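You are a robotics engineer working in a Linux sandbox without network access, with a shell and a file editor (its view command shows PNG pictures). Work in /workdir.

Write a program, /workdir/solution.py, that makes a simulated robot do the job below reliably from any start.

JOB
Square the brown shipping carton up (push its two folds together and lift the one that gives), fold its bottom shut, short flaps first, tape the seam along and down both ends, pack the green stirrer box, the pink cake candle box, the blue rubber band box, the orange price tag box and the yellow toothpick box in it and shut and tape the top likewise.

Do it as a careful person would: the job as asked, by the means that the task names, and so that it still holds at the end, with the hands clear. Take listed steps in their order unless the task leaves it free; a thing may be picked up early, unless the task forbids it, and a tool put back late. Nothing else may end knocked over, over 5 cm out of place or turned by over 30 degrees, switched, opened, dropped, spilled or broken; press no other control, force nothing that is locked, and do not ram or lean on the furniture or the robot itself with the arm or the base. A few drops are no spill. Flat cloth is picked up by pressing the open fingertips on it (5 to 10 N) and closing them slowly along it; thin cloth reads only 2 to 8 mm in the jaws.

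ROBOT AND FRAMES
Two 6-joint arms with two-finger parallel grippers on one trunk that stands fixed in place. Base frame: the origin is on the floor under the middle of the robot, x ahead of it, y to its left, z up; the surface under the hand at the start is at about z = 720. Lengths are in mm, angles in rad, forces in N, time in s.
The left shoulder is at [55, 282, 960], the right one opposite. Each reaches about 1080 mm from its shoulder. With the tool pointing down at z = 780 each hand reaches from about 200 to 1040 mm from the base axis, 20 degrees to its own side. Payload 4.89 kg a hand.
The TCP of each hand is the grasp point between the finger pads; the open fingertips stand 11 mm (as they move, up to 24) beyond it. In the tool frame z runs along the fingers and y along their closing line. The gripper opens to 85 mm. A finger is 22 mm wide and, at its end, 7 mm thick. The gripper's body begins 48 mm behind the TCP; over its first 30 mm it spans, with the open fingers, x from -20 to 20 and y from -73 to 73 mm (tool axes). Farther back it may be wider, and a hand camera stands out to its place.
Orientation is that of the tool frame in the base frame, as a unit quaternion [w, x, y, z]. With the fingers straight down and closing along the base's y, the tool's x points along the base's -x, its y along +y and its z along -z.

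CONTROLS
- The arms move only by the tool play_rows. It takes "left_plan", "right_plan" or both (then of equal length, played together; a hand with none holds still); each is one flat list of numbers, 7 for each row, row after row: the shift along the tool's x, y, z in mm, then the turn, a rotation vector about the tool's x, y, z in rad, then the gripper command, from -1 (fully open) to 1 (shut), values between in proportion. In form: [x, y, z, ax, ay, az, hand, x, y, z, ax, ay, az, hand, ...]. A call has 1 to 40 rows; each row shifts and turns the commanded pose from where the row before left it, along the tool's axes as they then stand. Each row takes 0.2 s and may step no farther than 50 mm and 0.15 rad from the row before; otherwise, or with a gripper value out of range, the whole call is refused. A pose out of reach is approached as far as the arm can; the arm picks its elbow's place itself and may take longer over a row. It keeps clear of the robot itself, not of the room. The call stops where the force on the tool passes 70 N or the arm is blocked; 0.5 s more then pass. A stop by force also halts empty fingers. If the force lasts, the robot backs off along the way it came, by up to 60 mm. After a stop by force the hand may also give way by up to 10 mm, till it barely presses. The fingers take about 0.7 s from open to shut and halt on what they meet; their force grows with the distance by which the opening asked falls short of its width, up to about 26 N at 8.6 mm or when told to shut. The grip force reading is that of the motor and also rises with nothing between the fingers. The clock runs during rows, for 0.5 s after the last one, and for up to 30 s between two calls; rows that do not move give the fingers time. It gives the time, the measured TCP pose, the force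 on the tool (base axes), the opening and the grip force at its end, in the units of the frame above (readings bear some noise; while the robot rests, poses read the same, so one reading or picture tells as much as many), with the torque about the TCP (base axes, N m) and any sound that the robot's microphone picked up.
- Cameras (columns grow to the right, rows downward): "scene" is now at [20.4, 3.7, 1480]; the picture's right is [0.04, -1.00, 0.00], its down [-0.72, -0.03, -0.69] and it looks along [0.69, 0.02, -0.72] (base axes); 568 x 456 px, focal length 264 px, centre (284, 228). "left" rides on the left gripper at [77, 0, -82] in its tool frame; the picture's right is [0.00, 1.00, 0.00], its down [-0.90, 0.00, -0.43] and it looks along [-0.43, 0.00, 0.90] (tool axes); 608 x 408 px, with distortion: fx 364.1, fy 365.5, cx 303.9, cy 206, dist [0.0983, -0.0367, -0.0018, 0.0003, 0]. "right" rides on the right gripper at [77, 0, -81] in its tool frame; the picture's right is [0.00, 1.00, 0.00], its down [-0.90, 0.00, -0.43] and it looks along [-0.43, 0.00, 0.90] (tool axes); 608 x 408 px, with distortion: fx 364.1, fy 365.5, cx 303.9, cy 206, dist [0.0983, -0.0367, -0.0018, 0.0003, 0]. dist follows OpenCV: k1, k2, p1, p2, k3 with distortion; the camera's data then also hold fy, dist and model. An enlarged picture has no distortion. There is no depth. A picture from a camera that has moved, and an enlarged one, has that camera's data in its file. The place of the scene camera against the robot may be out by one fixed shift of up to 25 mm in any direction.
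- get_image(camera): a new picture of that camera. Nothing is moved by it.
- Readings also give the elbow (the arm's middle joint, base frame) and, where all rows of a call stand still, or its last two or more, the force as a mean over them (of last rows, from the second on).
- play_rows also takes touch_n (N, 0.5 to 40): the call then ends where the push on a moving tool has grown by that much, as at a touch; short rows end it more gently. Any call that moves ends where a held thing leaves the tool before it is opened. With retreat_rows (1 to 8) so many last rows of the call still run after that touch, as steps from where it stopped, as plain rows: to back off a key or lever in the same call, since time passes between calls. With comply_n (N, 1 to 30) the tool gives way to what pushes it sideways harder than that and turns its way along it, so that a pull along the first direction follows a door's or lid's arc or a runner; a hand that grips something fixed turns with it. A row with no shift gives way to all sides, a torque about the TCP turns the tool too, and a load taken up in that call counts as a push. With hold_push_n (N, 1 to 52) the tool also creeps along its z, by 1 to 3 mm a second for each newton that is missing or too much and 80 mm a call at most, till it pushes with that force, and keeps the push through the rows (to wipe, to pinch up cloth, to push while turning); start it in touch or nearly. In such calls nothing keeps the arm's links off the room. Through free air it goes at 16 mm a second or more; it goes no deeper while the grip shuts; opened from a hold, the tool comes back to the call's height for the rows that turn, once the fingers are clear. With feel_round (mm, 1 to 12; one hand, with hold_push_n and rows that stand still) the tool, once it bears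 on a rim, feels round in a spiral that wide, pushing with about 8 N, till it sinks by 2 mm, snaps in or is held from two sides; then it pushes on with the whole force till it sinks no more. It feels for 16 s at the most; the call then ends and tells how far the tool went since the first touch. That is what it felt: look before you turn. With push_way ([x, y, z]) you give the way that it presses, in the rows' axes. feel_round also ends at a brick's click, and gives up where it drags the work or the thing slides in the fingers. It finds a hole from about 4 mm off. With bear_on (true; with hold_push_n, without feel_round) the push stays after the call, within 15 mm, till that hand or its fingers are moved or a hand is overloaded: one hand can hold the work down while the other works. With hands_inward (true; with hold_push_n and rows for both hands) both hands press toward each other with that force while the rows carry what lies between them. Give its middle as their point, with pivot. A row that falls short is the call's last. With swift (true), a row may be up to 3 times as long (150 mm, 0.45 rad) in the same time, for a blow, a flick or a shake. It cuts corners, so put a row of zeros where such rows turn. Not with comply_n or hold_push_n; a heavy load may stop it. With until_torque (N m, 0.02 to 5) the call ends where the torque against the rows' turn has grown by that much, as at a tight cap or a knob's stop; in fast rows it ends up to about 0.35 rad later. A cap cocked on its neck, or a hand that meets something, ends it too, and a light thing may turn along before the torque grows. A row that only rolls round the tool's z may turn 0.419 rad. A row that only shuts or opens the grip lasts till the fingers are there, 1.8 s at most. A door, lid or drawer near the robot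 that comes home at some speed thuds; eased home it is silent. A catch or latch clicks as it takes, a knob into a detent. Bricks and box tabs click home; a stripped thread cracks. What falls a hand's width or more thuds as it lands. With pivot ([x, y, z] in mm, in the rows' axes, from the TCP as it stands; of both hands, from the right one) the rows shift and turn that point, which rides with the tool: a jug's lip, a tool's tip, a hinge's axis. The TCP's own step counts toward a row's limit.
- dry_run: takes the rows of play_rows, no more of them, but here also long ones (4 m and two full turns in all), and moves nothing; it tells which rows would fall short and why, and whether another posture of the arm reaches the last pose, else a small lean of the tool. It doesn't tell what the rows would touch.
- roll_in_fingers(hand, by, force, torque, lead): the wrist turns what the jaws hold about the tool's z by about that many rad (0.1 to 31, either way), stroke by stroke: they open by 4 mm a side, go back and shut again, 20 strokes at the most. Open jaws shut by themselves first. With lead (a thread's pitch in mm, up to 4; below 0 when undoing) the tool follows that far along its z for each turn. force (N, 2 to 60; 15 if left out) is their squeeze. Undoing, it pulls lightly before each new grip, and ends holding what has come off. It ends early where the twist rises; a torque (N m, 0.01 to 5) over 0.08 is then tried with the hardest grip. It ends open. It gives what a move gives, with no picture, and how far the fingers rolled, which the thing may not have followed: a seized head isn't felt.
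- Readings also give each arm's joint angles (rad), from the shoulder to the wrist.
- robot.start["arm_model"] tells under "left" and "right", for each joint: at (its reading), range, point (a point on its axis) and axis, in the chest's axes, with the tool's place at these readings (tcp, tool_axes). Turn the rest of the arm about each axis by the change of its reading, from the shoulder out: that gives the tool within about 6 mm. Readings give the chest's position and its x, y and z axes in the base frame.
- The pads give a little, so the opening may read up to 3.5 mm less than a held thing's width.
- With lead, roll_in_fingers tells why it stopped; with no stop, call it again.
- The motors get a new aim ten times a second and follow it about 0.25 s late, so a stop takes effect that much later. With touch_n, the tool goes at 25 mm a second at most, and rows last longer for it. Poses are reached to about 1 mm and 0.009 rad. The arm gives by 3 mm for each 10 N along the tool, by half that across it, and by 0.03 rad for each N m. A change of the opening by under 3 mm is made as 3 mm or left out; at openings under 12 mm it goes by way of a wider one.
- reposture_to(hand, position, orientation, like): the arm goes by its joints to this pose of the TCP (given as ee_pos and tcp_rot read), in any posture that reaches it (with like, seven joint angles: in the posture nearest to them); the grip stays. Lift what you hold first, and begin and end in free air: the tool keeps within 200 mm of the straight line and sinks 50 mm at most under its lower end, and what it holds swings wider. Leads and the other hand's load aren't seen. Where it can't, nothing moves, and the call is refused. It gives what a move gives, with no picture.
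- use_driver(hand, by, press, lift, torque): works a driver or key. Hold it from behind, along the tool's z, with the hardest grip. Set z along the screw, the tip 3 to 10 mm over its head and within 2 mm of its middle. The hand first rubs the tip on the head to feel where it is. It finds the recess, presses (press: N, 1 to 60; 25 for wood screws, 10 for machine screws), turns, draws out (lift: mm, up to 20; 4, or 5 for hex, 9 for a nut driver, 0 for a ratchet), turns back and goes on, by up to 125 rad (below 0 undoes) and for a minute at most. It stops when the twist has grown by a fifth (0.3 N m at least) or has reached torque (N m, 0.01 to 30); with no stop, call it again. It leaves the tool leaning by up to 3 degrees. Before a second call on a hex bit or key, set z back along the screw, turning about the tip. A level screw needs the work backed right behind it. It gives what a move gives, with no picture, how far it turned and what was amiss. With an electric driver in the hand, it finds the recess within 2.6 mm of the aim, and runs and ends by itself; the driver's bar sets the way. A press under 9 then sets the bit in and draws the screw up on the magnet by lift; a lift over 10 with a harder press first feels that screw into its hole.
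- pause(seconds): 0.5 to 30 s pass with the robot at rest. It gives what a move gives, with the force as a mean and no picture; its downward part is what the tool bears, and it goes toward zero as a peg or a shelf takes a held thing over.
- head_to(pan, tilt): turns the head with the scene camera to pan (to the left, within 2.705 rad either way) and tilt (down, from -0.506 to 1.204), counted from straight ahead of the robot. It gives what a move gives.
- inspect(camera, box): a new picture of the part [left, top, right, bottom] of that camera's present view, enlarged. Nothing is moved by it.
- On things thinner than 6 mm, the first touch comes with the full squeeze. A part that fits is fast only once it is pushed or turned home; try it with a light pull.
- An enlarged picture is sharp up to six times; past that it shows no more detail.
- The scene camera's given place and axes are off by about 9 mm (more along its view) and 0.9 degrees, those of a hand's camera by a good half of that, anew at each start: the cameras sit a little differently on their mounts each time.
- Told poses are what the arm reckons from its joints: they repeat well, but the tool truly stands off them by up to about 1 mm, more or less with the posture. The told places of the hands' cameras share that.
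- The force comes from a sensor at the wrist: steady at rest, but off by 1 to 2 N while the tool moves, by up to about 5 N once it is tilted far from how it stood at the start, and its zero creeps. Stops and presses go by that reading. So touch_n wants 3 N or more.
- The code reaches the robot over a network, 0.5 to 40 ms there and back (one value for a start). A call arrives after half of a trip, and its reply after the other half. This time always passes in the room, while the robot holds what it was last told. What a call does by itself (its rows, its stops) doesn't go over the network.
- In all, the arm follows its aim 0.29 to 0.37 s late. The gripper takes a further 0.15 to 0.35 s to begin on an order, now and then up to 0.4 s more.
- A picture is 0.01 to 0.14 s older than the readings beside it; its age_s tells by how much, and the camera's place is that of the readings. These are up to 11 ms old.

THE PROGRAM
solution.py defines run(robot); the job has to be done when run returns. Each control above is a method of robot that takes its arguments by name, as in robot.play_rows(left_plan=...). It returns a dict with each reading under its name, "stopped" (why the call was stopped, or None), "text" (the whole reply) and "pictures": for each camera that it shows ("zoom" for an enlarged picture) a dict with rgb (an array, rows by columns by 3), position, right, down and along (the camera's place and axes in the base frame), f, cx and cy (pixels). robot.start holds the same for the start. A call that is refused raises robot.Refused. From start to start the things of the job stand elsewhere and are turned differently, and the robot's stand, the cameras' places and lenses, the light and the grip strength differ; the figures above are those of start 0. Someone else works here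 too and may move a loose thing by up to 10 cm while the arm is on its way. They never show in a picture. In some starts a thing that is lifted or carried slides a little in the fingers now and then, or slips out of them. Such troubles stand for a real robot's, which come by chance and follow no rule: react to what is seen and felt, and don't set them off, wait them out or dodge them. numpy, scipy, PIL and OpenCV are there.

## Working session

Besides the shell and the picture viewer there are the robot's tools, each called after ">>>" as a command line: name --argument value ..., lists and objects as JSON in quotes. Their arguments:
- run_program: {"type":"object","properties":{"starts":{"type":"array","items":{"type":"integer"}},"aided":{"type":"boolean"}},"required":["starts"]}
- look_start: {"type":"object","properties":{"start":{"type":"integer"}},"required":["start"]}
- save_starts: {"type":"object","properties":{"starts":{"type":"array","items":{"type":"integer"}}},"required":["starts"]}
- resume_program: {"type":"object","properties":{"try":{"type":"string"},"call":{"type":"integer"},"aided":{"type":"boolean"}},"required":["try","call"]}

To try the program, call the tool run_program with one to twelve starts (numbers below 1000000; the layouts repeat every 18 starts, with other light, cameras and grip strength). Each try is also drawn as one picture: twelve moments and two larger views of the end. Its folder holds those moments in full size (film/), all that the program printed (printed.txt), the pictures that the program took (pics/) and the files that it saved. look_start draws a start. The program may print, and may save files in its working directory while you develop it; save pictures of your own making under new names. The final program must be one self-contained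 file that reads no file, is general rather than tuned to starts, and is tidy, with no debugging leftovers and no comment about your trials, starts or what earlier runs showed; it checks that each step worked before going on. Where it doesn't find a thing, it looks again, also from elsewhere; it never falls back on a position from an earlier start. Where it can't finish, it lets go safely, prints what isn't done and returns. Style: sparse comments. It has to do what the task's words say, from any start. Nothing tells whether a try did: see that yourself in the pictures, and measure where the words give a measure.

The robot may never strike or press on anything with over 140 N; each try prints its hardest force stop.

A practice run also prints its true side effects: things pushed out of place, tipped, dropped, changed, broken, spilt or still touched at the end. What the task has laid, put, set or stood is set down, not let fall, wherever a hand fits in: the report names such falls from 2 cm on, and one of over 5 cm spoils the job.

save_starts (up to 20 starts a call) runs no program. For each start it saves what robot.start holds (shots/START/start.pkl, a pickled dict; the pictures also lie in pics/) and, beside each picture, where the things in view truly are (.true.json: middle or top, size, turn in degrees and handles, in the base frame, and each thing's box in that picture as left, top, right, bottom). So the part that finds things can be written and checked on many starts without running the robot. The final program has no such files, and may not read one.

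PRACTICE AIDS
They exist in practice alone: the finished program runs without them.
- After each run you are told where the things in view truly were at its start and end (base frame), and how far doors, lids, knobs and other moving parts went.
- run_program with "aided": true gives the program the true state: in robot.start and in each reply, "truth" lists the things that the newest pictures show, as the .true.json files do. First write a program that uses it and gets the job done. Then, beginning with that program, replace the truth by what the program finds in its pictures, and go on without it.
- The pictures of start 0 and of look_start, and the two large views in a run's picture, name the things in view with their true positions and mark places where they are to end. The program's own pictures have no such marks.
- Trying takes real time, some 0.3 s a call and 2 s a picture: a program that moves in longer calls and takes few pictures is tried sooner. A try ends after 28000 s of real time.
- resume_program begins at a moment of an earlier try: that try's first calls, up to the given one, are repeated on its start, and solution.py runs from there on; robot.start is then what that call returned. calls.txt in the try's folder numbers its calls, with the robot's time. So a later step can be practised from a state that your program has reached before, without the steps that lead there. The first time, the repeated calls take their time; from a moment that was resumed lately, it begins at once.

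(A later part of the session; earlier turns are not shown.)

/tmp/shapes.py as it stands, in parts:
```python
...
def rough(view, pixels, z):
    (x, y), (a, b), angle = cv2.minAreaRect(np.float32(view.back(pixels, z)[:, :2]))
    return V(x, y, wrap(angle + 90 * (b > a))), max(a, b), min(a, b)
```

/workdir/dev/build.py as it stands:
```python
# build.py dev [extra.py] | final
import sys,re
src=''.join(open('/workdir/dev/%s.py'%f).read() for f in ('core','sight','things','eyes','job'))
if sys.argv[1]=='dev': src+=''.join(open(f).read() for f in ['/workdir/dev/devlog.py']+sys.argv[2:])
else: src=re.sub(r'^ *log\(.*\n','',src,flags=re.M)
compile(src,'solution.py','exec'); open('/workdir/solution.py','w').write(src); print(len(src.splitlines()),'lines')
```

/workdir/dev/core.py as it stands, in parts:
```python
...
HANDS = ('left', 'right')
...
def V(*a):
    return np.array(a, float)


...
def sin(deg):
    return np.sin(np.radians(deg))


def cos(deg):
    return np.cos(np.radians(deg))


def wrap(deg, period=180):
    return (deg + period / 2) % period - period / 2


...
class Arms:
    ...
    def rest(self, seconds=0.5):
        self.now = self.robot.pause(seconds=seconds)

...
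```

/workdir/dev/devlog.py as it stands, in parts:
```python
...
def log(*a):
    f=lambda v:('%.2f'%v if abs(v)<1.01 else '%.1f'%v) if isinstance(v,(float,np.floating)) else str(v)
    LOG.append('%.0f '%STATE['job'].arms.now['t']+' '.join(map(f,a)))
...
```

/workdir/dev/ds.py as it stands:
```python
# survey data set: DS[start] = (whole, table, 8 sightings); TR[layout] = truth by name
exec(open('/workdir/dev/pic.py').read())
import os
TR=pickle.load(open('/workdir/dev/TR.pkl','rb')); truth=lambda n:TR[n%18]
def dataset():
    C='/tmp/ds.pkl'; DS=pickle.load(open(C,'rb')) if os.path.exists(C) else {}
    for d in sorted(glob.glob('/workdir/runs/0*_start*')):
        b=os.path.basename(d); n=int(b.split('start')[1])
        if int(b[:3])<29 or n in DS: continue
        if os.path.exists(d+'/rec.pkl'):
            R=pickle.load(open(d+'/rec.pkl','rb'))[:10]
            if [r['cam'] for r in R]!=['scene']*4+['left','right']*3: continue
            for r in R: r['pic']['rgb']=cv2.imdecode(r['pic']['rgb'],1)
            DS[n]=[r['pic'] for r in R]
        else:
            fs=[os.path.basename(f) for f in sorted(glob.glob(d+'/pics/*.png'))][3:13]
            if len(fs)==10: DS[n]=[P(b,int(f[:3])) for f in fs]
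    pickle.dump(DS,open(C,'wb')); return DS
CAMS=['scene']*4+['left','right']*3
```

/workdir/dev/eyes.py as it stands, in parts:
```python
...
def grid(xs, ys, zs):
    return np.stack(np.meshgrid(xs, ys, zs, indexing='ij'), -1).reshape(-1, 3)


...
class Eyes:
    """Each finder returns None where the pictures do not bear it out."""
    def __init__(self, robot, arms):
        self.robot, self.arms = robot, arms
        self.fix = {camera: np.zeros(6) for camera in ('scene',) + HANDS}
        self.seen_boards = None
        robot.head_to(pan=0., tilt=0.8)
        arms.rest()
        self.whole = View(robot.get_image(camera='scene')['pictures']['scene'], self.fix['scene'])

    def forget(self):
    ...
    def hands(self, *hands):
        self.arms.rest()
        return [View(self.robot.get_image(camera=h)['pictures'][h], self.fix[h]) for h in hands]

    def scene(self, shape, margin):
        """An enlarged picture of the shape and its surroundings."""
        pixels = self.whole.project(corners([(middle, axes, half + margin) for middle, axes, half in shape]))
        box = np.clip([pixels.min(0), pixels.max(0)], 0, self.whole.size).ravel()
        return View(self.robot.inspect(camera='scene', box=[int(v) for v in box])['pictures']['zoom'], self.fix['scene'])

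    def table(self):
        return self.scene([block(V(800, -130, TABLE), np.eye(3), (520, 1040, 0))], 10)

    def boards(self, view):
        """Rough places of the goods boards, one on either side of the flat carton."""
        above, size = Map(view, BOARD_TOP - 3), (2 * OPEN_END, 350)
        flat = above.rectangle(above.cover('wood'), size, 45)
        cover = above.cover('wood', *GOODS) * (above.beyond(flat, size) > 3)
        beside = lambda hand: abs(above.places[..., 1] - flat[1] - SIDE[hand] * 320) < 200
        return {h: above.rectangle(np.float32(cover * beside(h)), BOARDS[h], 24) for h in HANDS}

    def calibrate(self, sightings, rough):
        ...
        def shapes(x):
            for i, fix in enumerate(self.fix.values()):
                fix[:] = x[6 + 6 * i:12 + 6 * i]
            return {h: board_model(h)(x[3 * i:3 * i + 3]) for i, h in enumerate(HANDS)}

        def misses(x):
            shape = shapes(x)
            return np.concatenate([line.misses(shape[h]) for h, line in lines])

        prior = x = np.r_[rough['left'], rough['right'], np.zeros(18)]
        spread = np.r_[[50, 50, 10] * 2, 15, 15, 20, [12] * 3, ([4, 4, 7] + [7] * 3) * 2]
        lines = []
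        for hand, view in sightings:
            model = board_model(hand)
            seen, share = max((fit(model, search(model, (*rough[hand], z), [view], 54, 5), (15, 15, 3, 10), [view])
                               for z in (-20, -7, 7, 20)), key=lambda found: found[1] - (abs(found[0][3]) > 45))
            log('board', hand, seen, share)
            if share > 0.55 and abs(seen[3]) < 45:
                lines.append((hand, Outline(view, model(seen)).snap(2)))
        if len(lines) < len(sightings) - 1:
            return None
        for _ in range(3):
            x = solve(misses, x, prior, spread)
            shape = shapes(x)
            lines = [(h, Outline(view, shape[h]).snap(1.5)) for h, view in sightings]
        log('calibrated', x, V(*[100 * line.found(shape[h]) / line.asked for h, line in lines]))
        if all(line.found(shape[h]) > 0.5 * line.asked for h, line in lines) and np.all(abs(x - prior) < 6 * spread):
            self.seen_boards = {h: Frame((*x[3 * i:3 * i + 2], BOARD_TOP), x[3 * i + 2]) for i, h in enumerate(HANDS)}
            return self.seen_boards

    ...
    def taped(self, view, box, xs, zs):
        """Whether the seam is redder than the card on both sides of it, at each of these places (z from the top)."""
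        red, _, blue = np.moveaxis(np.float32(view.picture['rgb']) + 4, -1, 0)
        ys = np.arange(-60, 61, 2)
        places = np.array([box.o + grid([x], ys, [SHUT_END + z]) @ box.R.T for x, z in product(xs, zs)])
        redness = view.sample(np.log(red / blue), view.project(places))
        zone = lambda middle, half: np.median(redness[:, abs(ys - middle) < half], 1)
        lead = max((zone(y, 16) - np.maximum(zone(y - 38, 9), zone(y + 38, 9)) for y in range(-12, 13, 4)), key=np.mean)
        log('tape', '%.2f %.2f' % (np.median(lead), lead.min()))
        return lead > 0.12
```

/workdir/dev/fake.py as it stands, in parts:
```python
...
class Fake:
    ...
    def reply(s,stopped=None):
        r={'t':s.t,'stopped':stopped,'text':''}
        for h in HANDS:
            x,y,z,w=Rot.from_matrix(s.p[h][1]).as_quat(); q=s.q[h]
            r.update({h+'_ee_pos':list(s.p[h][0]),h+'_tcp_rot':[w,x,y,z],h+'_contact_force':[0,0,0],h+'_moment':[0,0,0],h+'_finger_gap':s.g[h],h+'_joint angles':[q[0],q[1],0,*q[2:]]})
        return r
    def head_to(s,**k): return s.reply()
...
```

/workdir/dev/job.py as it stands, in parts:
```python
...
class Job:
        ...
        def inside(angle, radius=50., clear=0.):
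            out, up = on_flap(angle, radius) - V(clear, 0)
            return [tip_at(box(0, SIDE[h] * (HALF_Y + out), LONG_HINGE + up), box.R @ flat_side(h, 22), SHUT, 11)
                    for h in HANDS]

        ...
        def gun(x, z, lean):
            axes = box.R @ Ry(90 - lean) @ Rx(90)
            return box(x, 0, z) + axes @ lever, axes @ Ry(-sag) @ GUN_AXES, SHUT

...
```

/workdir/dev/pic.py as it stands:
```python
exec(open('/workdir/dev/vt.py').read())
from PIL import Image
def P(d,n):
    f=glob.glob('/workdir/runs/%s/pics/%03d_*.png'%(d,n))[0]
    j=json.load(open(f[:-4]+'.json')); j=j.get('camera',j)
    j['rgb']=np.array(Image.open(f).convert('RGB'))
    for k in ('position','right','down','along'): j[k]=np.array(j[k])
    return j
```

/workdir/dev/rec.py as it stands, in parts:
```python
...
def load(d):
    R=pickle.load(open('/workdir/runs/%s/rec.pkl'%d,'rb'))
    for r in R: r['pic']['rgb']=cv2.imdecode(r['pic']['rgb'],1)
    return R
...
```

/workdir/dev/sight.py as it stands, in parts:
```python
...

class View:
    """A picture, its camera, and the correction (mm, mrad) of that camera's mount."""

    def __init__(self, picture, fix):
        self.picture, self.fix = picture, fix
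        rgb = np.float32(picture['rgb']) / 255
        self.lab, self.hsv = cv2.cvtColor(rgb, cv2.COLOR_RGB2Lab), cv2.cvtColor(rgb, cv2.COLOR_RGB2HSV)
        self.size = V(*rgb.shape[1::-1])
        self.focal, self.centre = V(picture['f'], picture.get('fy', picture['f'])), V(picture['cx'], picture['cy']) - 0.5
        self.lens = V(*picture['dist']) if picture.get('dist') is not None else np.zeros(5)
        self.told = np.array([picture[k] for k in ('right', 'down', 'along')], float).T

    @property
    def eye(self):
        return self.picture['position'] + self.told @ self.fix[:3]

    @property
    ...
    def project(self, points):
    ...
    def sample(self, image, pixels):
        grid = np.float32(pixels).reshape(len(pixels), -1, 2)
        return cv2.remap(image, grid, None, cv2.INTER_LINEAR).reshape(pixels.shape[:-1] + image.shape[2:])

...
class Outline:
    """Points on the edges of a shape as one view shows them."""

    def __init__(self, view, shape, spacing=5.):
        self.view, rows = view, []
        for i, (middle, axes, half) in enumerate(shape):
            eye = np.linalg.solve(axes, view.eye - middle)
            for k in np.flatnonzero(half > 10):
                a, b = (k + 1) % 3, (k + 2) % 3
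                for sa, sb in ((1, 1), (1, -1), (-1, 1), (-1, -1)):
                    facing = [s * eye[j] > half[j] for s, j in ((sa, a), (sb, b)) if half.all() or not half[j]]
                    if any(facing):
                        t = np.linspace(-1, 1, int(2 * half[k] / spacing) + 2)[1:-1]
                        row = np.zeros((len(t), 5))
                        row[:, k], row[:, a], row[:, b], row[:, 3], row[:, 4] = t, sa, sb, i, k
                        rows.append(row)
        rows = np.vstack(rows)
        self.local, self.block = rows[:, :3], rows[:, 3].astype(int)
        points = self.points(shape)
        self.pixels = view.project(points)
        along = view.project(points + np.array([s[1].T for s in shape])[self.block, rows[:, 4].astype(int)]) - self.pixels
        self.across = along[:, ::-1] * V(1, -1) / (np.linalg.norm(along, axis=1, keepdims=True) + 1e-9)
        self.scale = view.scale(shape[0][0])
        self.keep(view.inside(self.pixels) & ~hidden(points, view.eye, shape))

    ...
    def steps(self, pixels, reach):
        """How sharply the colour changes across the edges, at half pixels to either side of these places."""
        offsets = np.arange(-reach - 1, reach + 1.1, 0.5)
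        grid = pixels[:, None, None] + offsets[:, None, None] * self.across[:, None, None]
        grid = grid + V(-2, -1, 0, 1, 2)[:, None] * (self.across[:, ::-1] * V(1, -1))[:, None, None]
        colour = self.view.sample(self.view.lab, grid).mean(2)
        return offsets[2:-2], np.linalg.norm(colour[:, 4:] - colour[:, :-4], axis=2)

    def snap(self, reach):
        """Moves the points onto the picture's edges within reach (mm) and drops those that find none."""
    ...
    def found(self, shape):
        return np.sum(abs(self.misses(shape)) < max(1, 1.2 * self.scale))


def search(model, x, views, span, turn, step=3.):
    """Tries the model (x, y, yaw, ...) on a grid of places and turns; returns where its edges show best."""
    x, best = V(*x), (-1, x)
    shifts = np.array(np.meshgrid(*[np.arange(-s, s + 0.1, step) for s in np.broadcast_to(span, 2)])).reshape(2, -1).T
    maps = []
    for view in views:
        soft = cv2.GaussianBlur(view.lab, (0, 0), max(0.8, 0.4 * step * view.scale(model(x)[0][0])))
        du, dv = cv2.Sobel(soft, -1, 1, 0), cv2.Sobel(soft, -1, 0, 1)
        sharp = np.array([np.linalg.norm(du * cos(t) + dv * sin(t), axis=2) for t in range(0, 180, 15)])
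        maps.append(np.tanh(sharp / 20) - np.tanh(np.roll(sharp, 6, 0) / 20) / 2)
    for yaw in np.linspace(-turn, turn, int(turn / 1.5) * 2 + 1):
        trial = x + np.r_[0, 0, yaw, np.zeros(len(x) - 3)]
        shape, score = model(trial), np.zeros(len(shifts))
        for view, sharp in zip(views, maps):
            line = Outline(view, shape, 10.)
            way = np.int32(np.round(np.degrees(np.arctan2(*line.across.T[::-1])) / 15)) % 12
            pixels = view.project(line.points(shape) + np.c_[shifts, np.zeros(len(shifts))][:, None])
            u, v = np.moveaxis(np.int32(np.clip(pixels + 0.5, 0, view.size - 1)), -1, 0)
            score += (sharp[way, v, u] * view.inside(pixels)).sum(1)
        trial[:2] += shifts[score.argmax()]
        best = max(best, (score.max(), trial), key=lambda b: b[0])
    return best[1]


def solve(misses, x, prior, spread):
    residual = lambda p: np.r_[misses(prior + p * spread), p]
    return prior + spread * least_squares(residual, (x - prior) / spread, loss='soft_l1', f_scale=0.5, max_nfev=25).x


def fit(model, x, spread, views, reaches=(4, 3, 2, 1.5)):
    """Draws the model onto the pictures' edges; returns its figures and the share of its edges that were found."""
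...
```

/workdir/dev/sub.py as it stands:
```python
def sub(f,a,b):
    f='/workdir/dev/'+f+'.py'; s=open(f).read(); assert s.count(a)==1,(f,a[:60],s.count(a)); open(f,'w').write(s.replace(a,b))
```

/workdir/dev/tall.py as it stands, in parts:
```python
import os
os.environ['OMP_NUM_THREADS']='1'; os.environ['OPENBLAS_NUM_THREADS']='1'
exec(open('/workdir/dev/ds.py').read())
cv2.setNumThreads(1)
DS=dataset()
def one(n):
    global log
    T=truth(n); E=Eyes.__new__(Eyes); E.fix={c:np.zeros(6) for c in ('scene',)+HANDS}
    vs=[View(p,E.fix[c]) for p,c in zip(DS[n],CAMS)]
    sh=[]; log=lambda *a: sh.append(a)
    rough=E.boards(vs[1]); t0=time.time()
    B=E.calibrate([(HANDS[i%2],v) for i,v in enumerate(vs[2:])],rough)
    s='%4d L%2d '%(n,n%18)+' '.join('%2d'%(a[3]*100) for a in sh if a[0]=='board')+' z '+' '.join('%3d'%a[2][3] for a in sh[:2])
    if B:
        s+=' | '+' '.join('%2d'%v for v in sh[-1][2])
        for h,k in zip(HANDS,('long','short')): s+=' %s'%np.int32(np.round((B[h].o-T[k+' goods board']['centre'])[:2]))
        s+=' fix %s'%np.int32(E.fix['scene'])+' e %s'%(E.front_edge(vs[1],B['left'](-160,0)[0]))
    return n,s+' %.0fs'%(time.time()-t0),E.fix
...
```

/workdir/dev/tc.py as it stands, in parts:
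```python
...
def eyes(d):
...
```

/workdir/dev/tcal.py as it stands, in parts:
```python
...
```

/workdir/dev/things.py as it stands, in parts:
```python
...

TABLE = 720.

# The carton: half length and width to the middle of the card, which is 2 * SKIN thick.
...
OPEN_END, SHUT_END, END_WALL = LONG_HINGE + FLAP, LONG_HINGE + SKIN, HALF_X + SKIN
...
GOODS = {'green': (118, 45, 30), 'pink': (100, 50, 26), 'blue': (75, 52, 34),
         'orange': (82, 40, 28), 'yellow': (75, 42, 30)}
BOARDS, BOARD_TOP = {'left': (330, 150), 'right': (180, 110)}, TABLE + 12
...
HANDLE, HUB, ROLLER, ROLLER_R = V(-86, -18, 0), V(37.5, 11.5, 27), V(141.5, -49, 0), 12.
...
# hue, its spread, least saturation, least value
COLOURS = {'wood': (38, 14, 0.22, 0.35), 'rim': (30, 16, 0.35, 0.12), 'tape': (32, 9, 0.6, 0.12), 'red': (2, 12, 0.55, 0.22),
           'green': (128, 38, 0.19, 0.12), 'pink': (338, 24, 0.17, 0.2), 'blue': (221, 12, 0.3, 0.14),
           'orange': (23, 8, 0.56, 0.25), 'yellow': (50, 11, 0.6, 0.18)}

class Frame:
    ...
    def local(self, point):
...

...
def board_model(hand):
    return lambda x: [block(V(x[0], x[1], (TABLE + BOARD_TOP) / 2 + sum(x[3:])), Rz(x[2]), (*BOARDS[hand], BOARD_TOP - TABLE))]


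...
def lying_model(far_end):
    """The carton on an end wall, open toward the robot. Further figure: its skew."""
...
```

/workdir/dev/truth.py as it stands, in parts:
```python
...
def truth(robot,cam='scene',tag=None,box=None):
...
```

```bash
cd /workdir; cp dev/sight.py dev/old/sight_a.py; cp dev/eyes.py dev/old/eyes_a.py; cp dev/things.py dev/old/things_a.py; cp dev/job.py dev/old/job_a.py; cp /tmp/fix.pkl dev/old/fix_a.pkl
python3 - <<'EOF'
exec(open('/workdir/dev/sub.py').read())
sub('sight','''class View:
    """A picture, its camera, and the correction (mm, mrad) of that camera's mount."""

    def __init__(self, picture, fix):
        self.picture, self.fix = picture, fix
        rgb = np.float32(picture['rgb']) / 255
        self.lab, self.hsv = cv2.cvtColor(rgb, cv2.COLOR_RGB2Lab), cv2.cvtColor(rgb, cv2.COLOR_RGB2HSV)
''','''class View:
    """A picture, its camera, the correction (mm, mrad) of that camera's mount, and its white balance."""

    def __init__(self, picture, fix, gain=1.):
        self.picture, self.fix = picture, fix
        self.rgb = rgb = np.float32(picture['rgb'] / 255 * gain)
        self.lab, self.hsv = cv2.cvtColor(rgb, cv2.COLOR_RGB2Lab), cv2.cvtColor(rgb, cv2.COLOR_RGB2HSV)
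        self.warmth = np.log((rgb[..., 0] + 0.015) / (rgb[..., 2] + 0.015))
''')
sub('sight','''                        row = np.zeros((len(t), 5))
                        row[:, k], row[:, a], row[:, b], row[:, 3], row[:, 4] = t, sa, sb, i, k
''','''                        row = np.zeros((len(t), 5))
                        row[:, k], row[:, a], row[:, b], row[:, 3], row[:, 4] = t, sa, sb, i, k
''')
sub('sight','''                    if any(facing):
''','''                    if self.shows(facing):
''')
sub('sight','''    """Points on the edges of a shape as one view shows them."""

''','''    """Points on the edges of a shape as one view shows them."""
    shows = any

''')
sub('sight','''        self.across = along[:, ::-1] * V(1, -1) / (np.linalg.norm(along, axis=1, keepdims=True) + 1e-9)
''','''        self.across = along[:, ::-1] * V(1, -1) / (np.linalg.norm(along, axis=1, keepdims=True) + 1e-9)
        self.across[np.sum((self.pixels - view.project(shape[0][0])) * self.across, 1) < 0] *= -1
''')
sub('sight','''        colour = self.view.sample(self.view.lab, grid).mean(2)
        return offsets[2:-2], np.linalg.norm(colour[:, 4:] - colour[:, :-4], axis=2)
''','''        return offsets[2:-2], self.contrast(grid)

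    def contrast(self, grid):
        colour = self.view.sample(self.view.lab, grid).mean(2)
        return np.linalg.norm(colour[:, 4:] - colour[:, :-4], axis=2)
''')
sub('sight','''def search(model''','''class Silhouette(Outline):
    """The outer edges of a wooden block: lit or shaded, it is warmer in colour than the table."""

    def shows(self, facing):
        return sum(facing) == 1

    def contrast(self, grid):
        warmth = np.clip(self.view.sample(self.view.warmth, grid).mean(2), 0, 0.35)
        return 100 * np.maximum(warmth[:, :-4] - warmth[:, 4:] - 0.05, 0)


def search(model''')
sub('things',"TABLE = 720.\n","TABLE, TABLE_GREY = 720., V(0.27, 0.28, 0.29)\n")
sub('eyes','''        self.seen_boards = None
        robot.head_to(pan=0., tilt=0.8)
        arms.rest()
        self.whole = View(robot.get_image(camera='scene')['pictures']['scene'], self.fix['scene'])
''','''        self.gain, self.seen_boards = {}, None
        robot.head_to(pan=0., tilt=0.8)
        arms.rest()
        self.whole = self.view('scene', robot.get_image(camera='scene'))

    def view(self, camera, reply):
        """A camera's first picture sets its white balance, by the grey of the table."""
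        picture, = reply['pictures'].values()
        if camera not in self.gain:
            raw = View(picture, self.fix[camera])
            pixels = raw.project(grid(range(660, 1000, 8), range(-560, 340, 8), [TABLE]))
            colours = raw.sample(raw.rgb, pixels[raw.inside(pixels)][None])[0]
            grey = (colours.min(1) > 0.7 * colours.max(1)) & (colours.max(1) < 0.55)
            self.gain[camera] = TABLE_GREY / np.median(colours[grey], 0) if grey.sum() > 100 else 1.
        return View(picture, self.fix[camera], self.gain[camera])
''')
sub('eyes',"[View(self.robot.get_image(camera=h)['pictures'][h], self.fix[h]) for h in hands]","[self.view(h, self.robot.get_image(camera=h)) for h in hands]")
sub('eyes',"View(self.robot.inspect(camera='scene', box=[int(v) for v in box])['pictures']['zoom'], self.fix['scene'])","self.view('scene', self.robot.inspect(camera='scene', box=[int(v) for v in box]))")
sub('eyes',"SIDE[hand] * 320) < 200","SIDE[hand] * 280) < 120")
s=open('/workdir/dev/eyes.py').read()
a=s.index("        lines = []\n        for hand, view in sightings"); b=s.index("        log('calibrated'")
s=s[:a]+'''        lines = [(h, Silhouette(view, board_model(h)(search(board_model(h), rough[h], [view], 60, 5))).snap(16))
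                 for h, view in sightings]
        for kind, span in ((Silhouette, 10), (Silhouette, 4), (Outline, 1.5), (Outline, 1.5), (Outline, 1.5)):
            x = solve(misses, x, prior, spread)
            shape = shapes(x)
            lines = [(h, kind(view, shape[h]).snap(span)) for h, view in sightings]
'''+s[b:]
s=s.replace('''        red, _, blue = np.moveaxis(np.float32(view.picture['rgb']) + 4, -1, 0)
''','').replace("redness = view.sample(np.log(red / blue), view.project(places))","warmth = view.sample(view.warmth, view.project(places))").replace("np.median(redness[","np.median(warmth[").replace("is redder than the card","is warmer in colour than the card")
open('/workdir/dev/eyes.py','w').write(s)
sub('things',"(TABLE + BOARD_TOP) / 2 + sum(x[3:]))","(TABLE + BOARD_TOP) / 2)")
EOF
grep -n "pictures" dev/devlog.py | head -3
python3 - <<'EOF'
s=open('/workdir/dev/ds.py').read()
s+='''
def eyes_for(n):
    E=Eyes.__new__(Eyes); E.fix={c:np.zeros(6) for c in ('scene',)+HANDS}; E.gain={}
    return E,[E.view(c,{'pictures':{c:p}}) for p,c in zip(DS[n],CAMS)]
'''
open('/workdir/dev/ds.py','w').write(s)
s=open('/workdir/dev/tall.py').read()
a=s.index("    T=truth(n)"); b=s.index("    sh=[]")
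s=s[:a]+"    T=truth(n); E,vs=eyes_for(n)\n"+s[b:]
a=s.index("    s='%4d"); b=s.index("    if B:")
s=s[:a]+"    s='%4d L%2d '%(n,n%18)+' '.join('%2d'%v for v in sh[-1][2])+' r '+' '.join(str(np.int32(rough[h][:2]-T[k+' goods board']['centre'][:2])) for h,k in zip(HANDS,('long','short')))\n"+s[b:]
s=s.replace("s+=' | '+' '.join('%2d'%v for v in sh[-1][2])","s+=' |'").replace("E.fix\n","(E.fix,E.gain)\n")
open('/workdir/dev/tall.py','w').write(s)
EOF
time python3 dev/tall.py 1183 168 302 1196 264 736 379 535 110 423
```

```text
26:            r=f(**kw); p=dict(next(iter(r['pictures'].values()))); p['rgb']=cv2.imencode('.png',p['rgb'])[1]
1183 L13 65 94 65 96 93 81 92 71 r [ 10 -14] [ 18 -15] | [-1  0] [-2  1] fix [-12   7 -12  -3   0  11] e 646.0 4s
 168 L 6 67 94 94 79 91 90 68 76 r [24 29] [23 17] | [ 0 -1] [ 0 -1] fix [17 23  3  0  7  0] e 546.0 4s
 302 L14 75 93 93 99 97 86 74 73 r [30  6] [31 -8] | [0 0] [1 0] fix [  8  15   6 -10  -7  -5] e 546.0 4s
1196 L 8 73 86 74 95 95 73 78 71 r [-1  2] [  2 -13] | [-1  0] [-1  0] fix [-4  0 24 -6  1 -9] e 594.0 4s
 264 L12 71 93 91 58 87 63 67 97 r [-30  26] [-31  34] | [-1  0] [0 1] fix [ 6 -2 -1 15 20 -4] e 646.0 4s
 736 L16 73 94 99 79 97 87 70 77 r [21 17] [26  5] | [0 0] [0 0] fix [ -3   8  -3 -12  15  11] e 598.0 4s
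 379 L 1 73 93 63 86 86 71 94 74 r [-14 -13] [ -7 -20] | [1 2] [0 1] fix [  8  -8   9   0 -22  11] e 646.0 4s
 535 L13 64 95 67 98 93 90 90 71 r [ 14 -14] [ 26 -15] | [0 1] [-1  0] fix [-19   0 -12 -14   4   9] e 646.0 4s
 110 L 2 81 97 88 77 88 79 74 74 r [20 -1] [ 4 -2] | [1 0] [ 0 -1] fix [  4   5 -10  -8  -8 -25] e 546.0 4s
 423 L 9 68 94 86 55 93 91 61 78 r [-22  18] [-29  21] | [0 2] [2 1] fix [  8  -6   3  10   6 -18] e 646.0 3s
real	0m22.914s
user	0m39.721s
sys	0m3.234s
```

```bash
cd /workdir; time python3 dev/tall.py; cat dev/tc.py; cat dev/tt.py
```

```text
 110 L 2 81 97 88 77 88 79 74 74 r [20 -1] [ 4 -2] | [1 0] [ 0 -1] fix [  4   5 -10  -8  -8 -25] e 546.0 3s
 130 L 4 80 81 86 77 93 71 68 73 r [-2 14] [-7 -2] | [1 1] [1 1] fix [  9  -6  22  -8  -2 -14] e 646.0 4s
 149 L 5 84 97 94 76 99 78 81 76 r [24 -2] [ 9 -1] | [1 1] [ 1 -1] fix [  5   7 -17  -3  -7 -19] e 598.0 3s
 168 L 6 67 94 94 79 91 90 68 76 r [24 29] [23 17] | [ 0 -1] [ 0 -1] fix [17 23  3  0  7  0] e 546.0 3s
 187 L 7 89 93 64 62 88 81 75 73 r [-33   3] [-27 -11] | [0 1] [-1  0] fix [-2 -3 35 16  0  8] e 598.0 3s
 206 L 8 68 85 68 78 95 73 70 73 r [-13   2] [-10  -1] | [0 0] [0 1] fix [ 9 -7 13 -1 -7 -6] e 598.0 3s
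 226 L10 75 98 67 95 98 73 99 68 r [  5 -16] [ -5 -23] | [ 0 -1] [-1 -2] fix [-16   4   3  -1   0 -11] e 546.0 3s
 245 L11 93 83 68 99 95 87 94 73 r [ 20 -22] [ 28 -32] | [0 0] [ 0 -1] fix [-14   8  -6  -8 -10   5] e 598.0 3s
 264 L12 71 93 91 58 87 63 67 97 r [-30  26] [-31  34] | [-1  0] [0 1] fix [ 6 -2 -1 15 20 -4] e 646.0 3s
 283 L13 70 93 94 70 95 78 74 76 r [ 2 22] [-2 21] | [ 0 -1] [-1  0] fix [ 3  6 10  3 16 -4] e 646.0 3s
 302 L14 75 93 93 99 97 86 74 73 r [30  6] [31 -8] | [0 0] [1 0] fix [  8  15   6 -10  -7  -5] e 546.0 3s
 321 L15 82 86 90 75 89 78 63 76 r [-11  12] [ 1 13] | [0 1] [2 1] fix [ 12   1 -11   5  -1  15] e 546.0 3s
 340 L16 69 85 65 71 97 84 98 76 r [-11 -11] [-14   1] | [2 0] [1 0] fix [ 10   4 -17  11 -14   0] e 598.0 3s
 359 L17 76 91 70 100 90 90 100 69 r [ 26 -20] [ 33 -38] | [0 0] [ 0 -1] fix [-12  10  -4 -15 -12   3] e 598.0 3s
 360 L 0 79 97 97 76 96 81 71 76 r [18 18] [11  8] | [1 1] [ 2 -1] fix [12  8  6 -4  0 -4] e 546.0 3s
 379 L 1 73 93 63 86 86 71 94 74 r [-14 -13] [ -7 -20] | [1 2] [0 1] fix [  8  -8   9   0 -22  11] e 646.0 4s
 399 L 3 84 93 94 80 91 83 83 72 r [14 -1] [ 18 -21] | [0 0] [-2  0] fix [ -2   5  18 -13  -4   4] e 546.0 3s
 423 L 9 68 94 86 55 93 91 61 78 r [-22  18] [-29  21] | [0 2] [2 1] fix [  8  -6   3  10   6 -18] e 646.0 4s
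 443 L11 94 79 74 60 95 88 71 80 r [-12  18] [-4 12] | [ 0 -1] [-1 -2] fix [-1 11 11 15 16  2] e 598.0 3s
 456 L 6 70 94 94 75 90 90 63 76 r [24 17] [23  5] | [0 1] [1 0] fix [  8   9   2 -10   4   3] e 546.0 3s
 476 L 8 72 89 64 97 96 76 94 78 r [ -5 -22] [  2 -25] | [0 1] [-1  0] fix [ -2   0  -1   0 -17   7] e 598.0 3s
 496 L10 75 97 70 83 98 83 97 75 r [ 21 -12] [15 -3] | [0 0] [-1 -1] fix [-18   9 -30  -4   9 -11] e 546.0 3s
 516 L12 69 94 68 74 90 78 93 74 r [-14 -10] [-7 -2] | [-1  1] [0 1] fix [ 11   0  -5   6 -15   3] e 646.0 3s
 535 L13 64 95 67 98 93 90 90 71 r [ 14 -14] [ 26 -15] | [0 1] [-1  0] fix [-19   0 -12 -14   4   9] e 646.0 3s
 542 L 2 71 91 78 58 90 90 76 77 r [-32  -1] [-32   6] | [-1  1] [-1  2] fix [ -1 -19   3   0   0   0] e 546.0 3s
 565 L 7 85 93 66 78 87 81 96 71 r [ -1 -21] [  5 -15] | [0 0] [-1 -2] fix [ -3   6 -18   4 -12   1] e 594.0 3s
 590 L14 67 97 93 63 87 73 72 76 r [-2 14] [-5 12] | [0 0] [1 0] fix [ 5  3  3  3  6 -3] e 546.0 3s
 599 L 5 68 93 69 67 98 76 78 77 r [ 4 -6] [-3 -1] | [ 0 -1] [-2 -2] fix [-19   6 -13   1  14  -1] e 594.0 3s
 628 L16 75 96 68 99 98 76 99 69 r [  5 -15] [  6 -31] | [0 0] [-1  0] fix [-16   3  15  -6  -2   6] e 598.0 3s
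 641 L11 95 86 95 59 94 79 70 76 r [-12  22] [-16  28] | [0 2] [2 0] fix [ 12   0 -12   8   8 -11] e 598.0 3s
 649 L 1 75 89 62 56 86 78 83 75 r [-34   3] [-23  12] | [0 1] [0 1] fix [ 7 -3  1 14 -1 12] e 646.0 3s
 666 L 0 73 88 70 58 97 83 89 74 r [-6 -6] [-21   4] | [ 0 -1] [ 1 -1] fix [  0   6 -16  14   0 -13] e 546.0 3s
 696 L12 77 92 94 81 94 84 67 76 r [10 22] [21 14] | [-1  1] [0 1] fix [16  6  0 -4  0 11] e 646.0 3s
 703 L 1 72 93 84 87 88 79 66 73 r [14  3] [21 -4] | [0 1] [1 0] fix [ 10   1  -4 -12  -8   0] e 646.0 3s
 736 L16 73 94 99 79 97 87 70 77 r [21 17] [26  5] | [0 0] [0 0] fix [ -3   8  -3 -12  15  11] e 598.0 3s
1008 L 0 71 96 67 82 92 68 99 70 r [-10 -26] [-13 -12] | [ 0 -1] [-1 -1] fix [-12  -5 -17   3  -6  -2] e 546.0 3s
1029 L 3 82 95 68 78 92 83 88 76 r [ 2 -5] [10  3] | [ 0 -1] [ 0 -1] fix [  8   2 -22  -2  -7  11] e 546.0 3s
1048 L 4 89 82 68 61 91 93 72 76 r [-26   2] [-19  10] | [0 0] [ 1 -2] fix [  6  -6 -15   9  -1   3] e 646.0 3s
1071 L 9 75 96 81 95 85 83 87 83 r [ 10 -10] [  7 -19] | [-1  0] [-1  1] fix [  0   2  11  -7 -11 -13] e 646.0 3s
1095 L15 92 90 67 100 86 70 74 76 r [  1 -12] [  5 -19] | [0 1] [-1 -1] fix [ 11   6  -6   1 -23  -3] e 550.0 3s
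1115 L17 69 94 74 77 97 81 91 74 r [-2 -8] [ 5 -6] | [-1 -1] [ 1 -2] fix [ 14  12 -11  10 -17   6] e 598.0 3s
1121 L 5 70 93 81 93 96 76 84 71 r [-8 -2] [  5 -13] | [0 1] [1 0] fix [-2  0 21 -3 -3 11] e 598.0 3s
1144 L10 84 96 93 78 97 81 73 78 r [13  4] [11  1] | [ 0 -1] [ 0 -1] fix [-4 16 -7  7  6  7] e 546.0 3s
1154 L 2 87 97 95 75 92 78 90 80 r [ 0 27] [ 4 22] | [0 0] [1 0] fix [16  5  2  0  7  6] e 546.0 4s
1183 L13 65 94 65 96 93 81 92 71 r [ 10 -14] [ 18 -15] | [-1  0] [-2  1] fix [-12   7 -12  -3   0  11] e 646.0 3s
1196 L 8 73 86 74 95 95 73 78 71 r [-1  2] [  2 -13] | [-1  0] [-1  0] fix [-4  0 24 -6  1 -9] e 594.0 3s
1212 L 6 73 96 94 75 93 82 70 76 r [0 5] [3 9] | [ 0 -1] [ 0 -2] fix [  4   1 -18  -1   5  10] e 546.0 4s
exec(open('/workdir/dev/tcal.py').read())
import os
def eyes(d):
    fn='/tmp/E%s.pkl'%d.replace('start','')
    if not os.path.exists(fn): pickle.dump(cal(d).fix,open(fn,'wb'))
    E=Eyes.__new__(Eyes); E.fix=pickle.load(open(fn,'rb')); R=load(d)
    return E,R,lambda i:View(R[i]['pic'],E.fix[R[i]['cam']])
exec(open('/workdir/dev/vt.py').read())
import os,re
def cases(pats=('032*','033*')):
    for d in sorted(sum((glob.glob('/workdir/runs/'+p) for p in pats),[])):
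        if not os.path.exists(d+'/rec.pkl'): continue
        R=pickle.load(open(d+'/rec.pkl','rb')); L=open(d+'/log.txt').read().split('\n')
        for r in R:
            tag=r['tag']; kind=None
            if 'strip_lies' in tag and 'carton' not in tag and 'see_' not in tag: kind='scene' if r['cam']=='scene' else 'far'
            elif 'draw_strip' in tag and r['cam']=='left': kind='mid'
            elif 'carton' in tag and r['cam']=='right': kind='neg'
            if not kind: continue
            upto=r['line']+(1 if kind=='neg' else 0)
            c=[l for l in L[:upto] if ' carton [' in l][-1]; x=V(*re.search(r'\[(.*?)\]',c).group(1).split())
            top=any('packed' in l for l in L[:upto])
            box=Frame((x[0],x[1],TABLE+(SHUT_END if top else OPEN_END)),x[2])
            p=dict(r['pic']); p['rgb']=cv2.imdecode(p['rgb'],1)
            yield d[-12:],kind,top,View(p,r['fix']),box
if __name__=='__main__':
    C=[(n,k,t,v.picture,v.fix,b.o,b.yaw) for n,k,t,v,b in cases()]
    pickle.dump(C,open('/tmp/tape.pkl','wb')); print(len(C),[sum(c[1]==k for c in C) for k in('scene','far','mid','neg')])
real	1m21.737s
user	2m29.257s
sys	0m9.332s
```

```bash
cd /workdir; cat > /tmp/t7.py <<'EOF'
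exec(open('/workdir/dev/ds.py').read())
DS=dataset(); F=pickle.load(open('/tmp/fix.pkl','rb')); F0=pickle.load(open('/workdir/dev/old/fix_a.pkl','rb'))
d='036_start1183'
print(open('/workdir/runs/%s/calls.txt'%d).read().split('\n')[60:66])
print([os.path.basename(f) for f in sorted(glob.glob('/workdir/runs/%s/pics/*.png'%d))][13:])
for fix,g in ((F0[1183]['scene'],1.),(F[1183][0]['scene'],F[1183][1]['scene'])):
    v=View(P(d,77),fix,g); m=lying_model(OPEN_END)
    x=search(m,(720,-50,0,0),[v],60,12); print(fit(m,x,(6,6,3,5),[v],reaches=(6,4,3,2,1.5)))
EOF
python3 /tmp/t7.py | cut -c1-900
```

```text
['61 92.8 s play_rows', '62 94.7 s play_rows', '63 97.8 s play_rows', '64 97.9 s inspect', '65 102.3 s play_rows', '66 104.2 s play_rows']
['022_zoom.png', '024_zoom.png', '026_zoom.png', '027_zoom.png', '033_zoom.png', '034_zoom.png', '036_zoom.png', '037_zoom.png', '042_zoom.png', '043_zoom.png', '046_zoom.png', '047_zoom.png', '077_zoom.png', '089_zoom.png', '090_zoom.png', '095_left.png', '096_right.png']
(array([716.2, -58.2,   0.8,   1.8]), np.float64(0.516728624535316))
(array([735.6, -61.7,   0.6,   3.5]), np.float64(0.7843866171003717))
```

```bash
cd /workdir; cat > /tmp/t8.py <<'EOF'
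exec(open('/workdir/dev/ds.py').read())
DS=dataset(); F=pickle.load(open('/tmp/fix.pkl','rb'))
H={}
def add(k,v,pts,flt=None):
    uv=v.project(pts); uv=uv[v.inside(uv)]
    if len(uv)<20: return
    c=v.sample(v.rgb,uv[None]); h=cv2.cvtColor(c,cv2.COLOR_RGB2HSV)[0]
    if flt is not None: h=h[flt(h)]
    if len(h)<8: return
    h[:,0]=wrap(h[:,0]-120,360)+120
    H.setdefault(k,[]).append(np.r_[np.percentile(h[:,0],[15,85]),np.percentile(h[:,1],[15,85]),np.percentile(h[:,2],[15,85])])
log=lambda *a:0
for n in sorted(DS):
    T=truth(n); fix,gain=F[n]; vs=[View(p,fix[c],gain[c]) for p,c in zip(DS[n],CAMS)]
    g=T['red tape gun']; G=E0.gun(vs[1])
    if G is None: print(n,'no gun'); continue
    e=np.linalg.norm((G.o-g['centre'])[:2]); 
    if e>5: print(n,'gun',G.o-g['centre'],G.yaw,g['yaw'])
    edge=round((T['long goods board']['centre'][0]-199+7)/50)*50
    add('rim',vs[1],grid([edge-1.],range(-500,250,10),[714,710,706]))
    for c,v in zip(CAMS[1:],vs[1:]):
        c=c[0]
        add('hub'+c,v,G(*HUB)+grid(range(-20,21,4),range(-20,21,4),[0]))
        add('roll'+c,v,G(*HUB)+np.array([44*V(cos(t),sin(t),0) for t in range(0,360,4)]))
        add('handle'+c,v,np.array([G(x,-18+y,14) for x in range(-140,-40,4) for y in (-6,0,6)]))
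        for k in GOODS:
            t=[t for q,t in T.items() if q.startswith(k) and 'box' in q][0]; a,b,h=GOODS[k]; f=Frame(t['centre'],t['yaw'])
            if t['tilt']>3: continue
            add(k+'top'+c,v,np.array([f(x,y,h/2) for x in np.linspace(-a*.45,a*.45,20) for y in np.linspace(-b*.42,b*.42,12)]),lambda h:h[:,1]>np.percentile(h[:,1],62))
            s=np.sign(f.local(v.eye)[1])
            if abs(f.local(v.eye)[1])>150: add(k+'side'+c,v,np.array([f(x,s*b/2,z) for x in np.linspace(-a*.45,a*.45,20) for z in np.linspace(-h*.1,h*.4,5)]))
for k in sorted(H):
    a=np.array(H[k]); q=lambda c,p:np.percentile(a[:,c],p)
    print('%-12s %3d h %.0f %.0f..%.0f %.0f  s %.2f %.2f..%.2f  v %.2f %.2f..%.2f'%(k,len(a),q(0,3),q(0,50),q(1,50),q(1,97),q(2,3),q(2,50),q(3,97),q(4,3),q(4,50),q(5,97)))
EOF
python3 /tmp/t8.py
```

```text
187 gun [-4.6  2.5  0. ] 7.835942799446997 9.0
443 gun [-4.5 -2.9  0. ] 8.90034428756718 11.0
599 gun [-6.  -3.2  0. ] 9.863464785598893 10.0
1071 gun [-5.6  0.8  0. ] 13.208463933889789 15.0
1095 gun [ 7.6 -1.7  0. ] 9.490863278911547 10.0
bluesider     85 h -25 7..251 267  s 0.06 0.08..0.49  v 0.23 0.30..0.48
bluesides     94 h 16 206..237 253  s 0.04 0.08..0.58  v 0.21 0.27..0.49
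bluetopr     140 h 218 219..220 225  s 0.31 0.66..0.76  v 0.59 0.69..0.91
bluetops      94 h 218 219..220 223  s 0.48 0.68..0.78  v 0.52 0.66..0.85
greensidel     3 h 46 46..98 104  s 0.35 0.35..0.49  v 0.20 0.20..0.35
greensides    94 h 82 97..124 129  s 0.16 0.24..0.65  v 0.27 0.33..0.64
greentopl    141 h 122 125..127 131  s 0.36 0.51..0.62  v 0.32 0.40..0.58
greentops     94 h 102 124..127 130  s 0.31 0.49..0.58  v 0.43 0.52..0.64
handler       93 h 1 2..3 84  s 0.02 0.53..0.74  v 0.13 0.60..0.86
handles       54 h 1 2..3 4  s 0.63 0.67..0.73  v 0.58 0.63..0.74
hubr         125 h -27 3..3 273  s 0.01 0.66..0.75  v 0.11 0.60..0.77
hubs          94 h 2 2..3 4  s 0.69 0.70..0.74  v 0.57 0.63..0.79
orangesidel   66 h 21 23..24 25  s 0.61 0.70..0.87  v 0.35 0.48..0.71
orangesides   78 h 21 23..24 26  s 0.71 0.78..0.91  v 0.40 0.50..0.79
orangetopl   126 h 22 26..28 31  s 0.54 0.77..0.87  v 0.64 0.81..1.00
orangetops    84 h 24 26..28 33  s 0.57 0.70..0.85  v 0.70 0.83..1.07
pinksidel      5 h -11 -8..6 7  s 0.34 0.35..0.38  v 0.40 0.44..0.68
pinksides     94 h -19 -13..-5 -1  s 0.37 0.39..0.45  v 0.38 0.47..0.79
pinktopl     141 h -46 -23..-21 -19  s 0.10 0.36..0.41  v 0.43 0.74..0.99
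pinktops      94 h -36 -26..-23 -21  s 0.24 0.31..0.36  v 0.63 0.86..1.07
rim           47 h 28 29..32 33  s 0.47 0.53..0.61  v 0.20 0.24..0.51
rollr        137 h 16 30..32 171  s 0.02 0.64..0.76  v 0.13 0.61..0.76
rolls         94 h 30 31..32 33  s 0.69 0.71..0.75  v 0.60 0.65..0.79
yellowsider    2 h 38 39..42 42  s 0.60 0.63..0.75  v 0.41 0.41..0.51
yellowsides   94 h 41 43..46 48  s 0.66 0.72..0.98  v 0.29 0.36..0.66
yellowtopr   140 h 46 48..50 60  s 0.25 0.71..0.86  v 0.62 0.79..1.08
yellowtops    94 h 47 49..50 52  s 0.59 0.74..0.86  v 0.60 0.76..1.04
```

```bash
cd /workdir; python3 - <<'EOF'
exec(open('/workdir/dev/sub.py').read())
sub('things',"'wood': (38, 14, 0.22, 0.35)","'wood': (35, 13, 0.2, 0.35)")
sub('things',"'orange': (23, 8, 0.56, 0.25)","'orange': (24, 7.5, 0.54, 0.25)")
sub('eyes','''        log('calibrated', x, V(*[100 * line.found(shape[h]) / line.asked for h, line in lines]))
        if all(line.found(shape[h]) > 0.5 * line.asked for h, line in lines) and np.all(abs(x - prior) < 6 * spread):
''','''        shares = V(*[line.found(shape[h]) / max(20, line.asked) for h, line in lines])
        log('calibrated', x, 100 * shares)
        if shares.min() > 0.45 and shares.mean() > 0.68 and np.all(abs(x - prior) < 5 * spread):
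''')
EOF
python3 dev/build.py dev && sed -n '/def calibrate/,/def floor/p' dev/eyes.py; cat dev/l.sh dev/last.sh
```

```text
1513 lines
    def calibrate(self, sightings, rough):
        """Corrects the three cameras so that all (hand, view) pairs agree on that hand's board; returns the boards."""
        def shapes(x):
            for i, fix in enumerate(self.fix.values()):
                fix[:] = x[6 + 6 * i:12 + 6 * i]
            return {h: board_model(h)(x[3 * i:3 * i + 3]) for i, h in enumerate(HANDS)}

        def misses(x):
            shape = shapes(x)
            return np.concatenate([line.misses(shape[h]) for h, line in lines])

        prior = x = np.r_[rough['left'], rough['right'], np.zeros(18)]
        spread = np.r_[[50, 50, 10] * 2, 15, 15, 20, [12] * 3, ([4, 4, 7] + [7] * 3) * 2]
        lines = [(h, Silhouette(view, board_model(h)(search(board_model(h), rough[h], [view], 60, 5))).snap(16))
                 for h, view in sightings]
        for kind, span in ((Silhouette, 10), (Silhouette, 4), (Outline, 1.5), (Outline, 1.5), (Outline, 1.5)):
            x = solve(misses, x, prior, spread)
            shape = shapes(x)
            lines = [(h, kind(view, shape[h]).snap(span)) for h, view in sightings]
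        shares = V(*[line.found(shape[h]) / max(20, line.asked) for h, line in lines])
        log('calibrated', x, 100 * shares)
        if shares.min() > 0.45 and shares.mean() > 0.68 and np.all(abs(x - prior) < 5 * spread):
            self.seen_boards = {h: Frame((*x[3 * i:3 * i + 2], BOARD_TOP), x[3 * i + 2]) for i, h in enumerate(HANDS)}
            return self.seen_boards

    def floor(self, point):
#!/bin/bash
# l.sh [dir] [tail]: print a try's log
cd /workdir; d=${1:-$(ls -d runs/* | tail -1)}; date +%T; echo $d; grep -v '^ *$' $d/printed.txt | cut -c1-${CW:-190} | tail -${2:-70}; ls $d/pics | grep png | grep -v ^000 | tr '\n' ' ' | tail -c 600
#!/bin/bash
# last.sh [cols width pattern] : print the newest try's log and make a montage of its pictures
cd /workdir; date +%T; d=${D:-$(ls -d runs/* | tail -1)}; echo $d; grep -v '^ *$' $d/printed.txt | sed 's/stop None //; s/the force on the tool changed by as much as was asked.*tool got/TOUCH/' | cut -c1-${CW:-420}; tail -1 $d/calls.txt
fs=$(ls $d/pics/*${3:-}.png | grep -v /000_ | tail -${N:-12})
[ -n "$fs" ] && python3 dev/mont.py /tmp/m.png ${1:-4} ${2:-380} $fs
```

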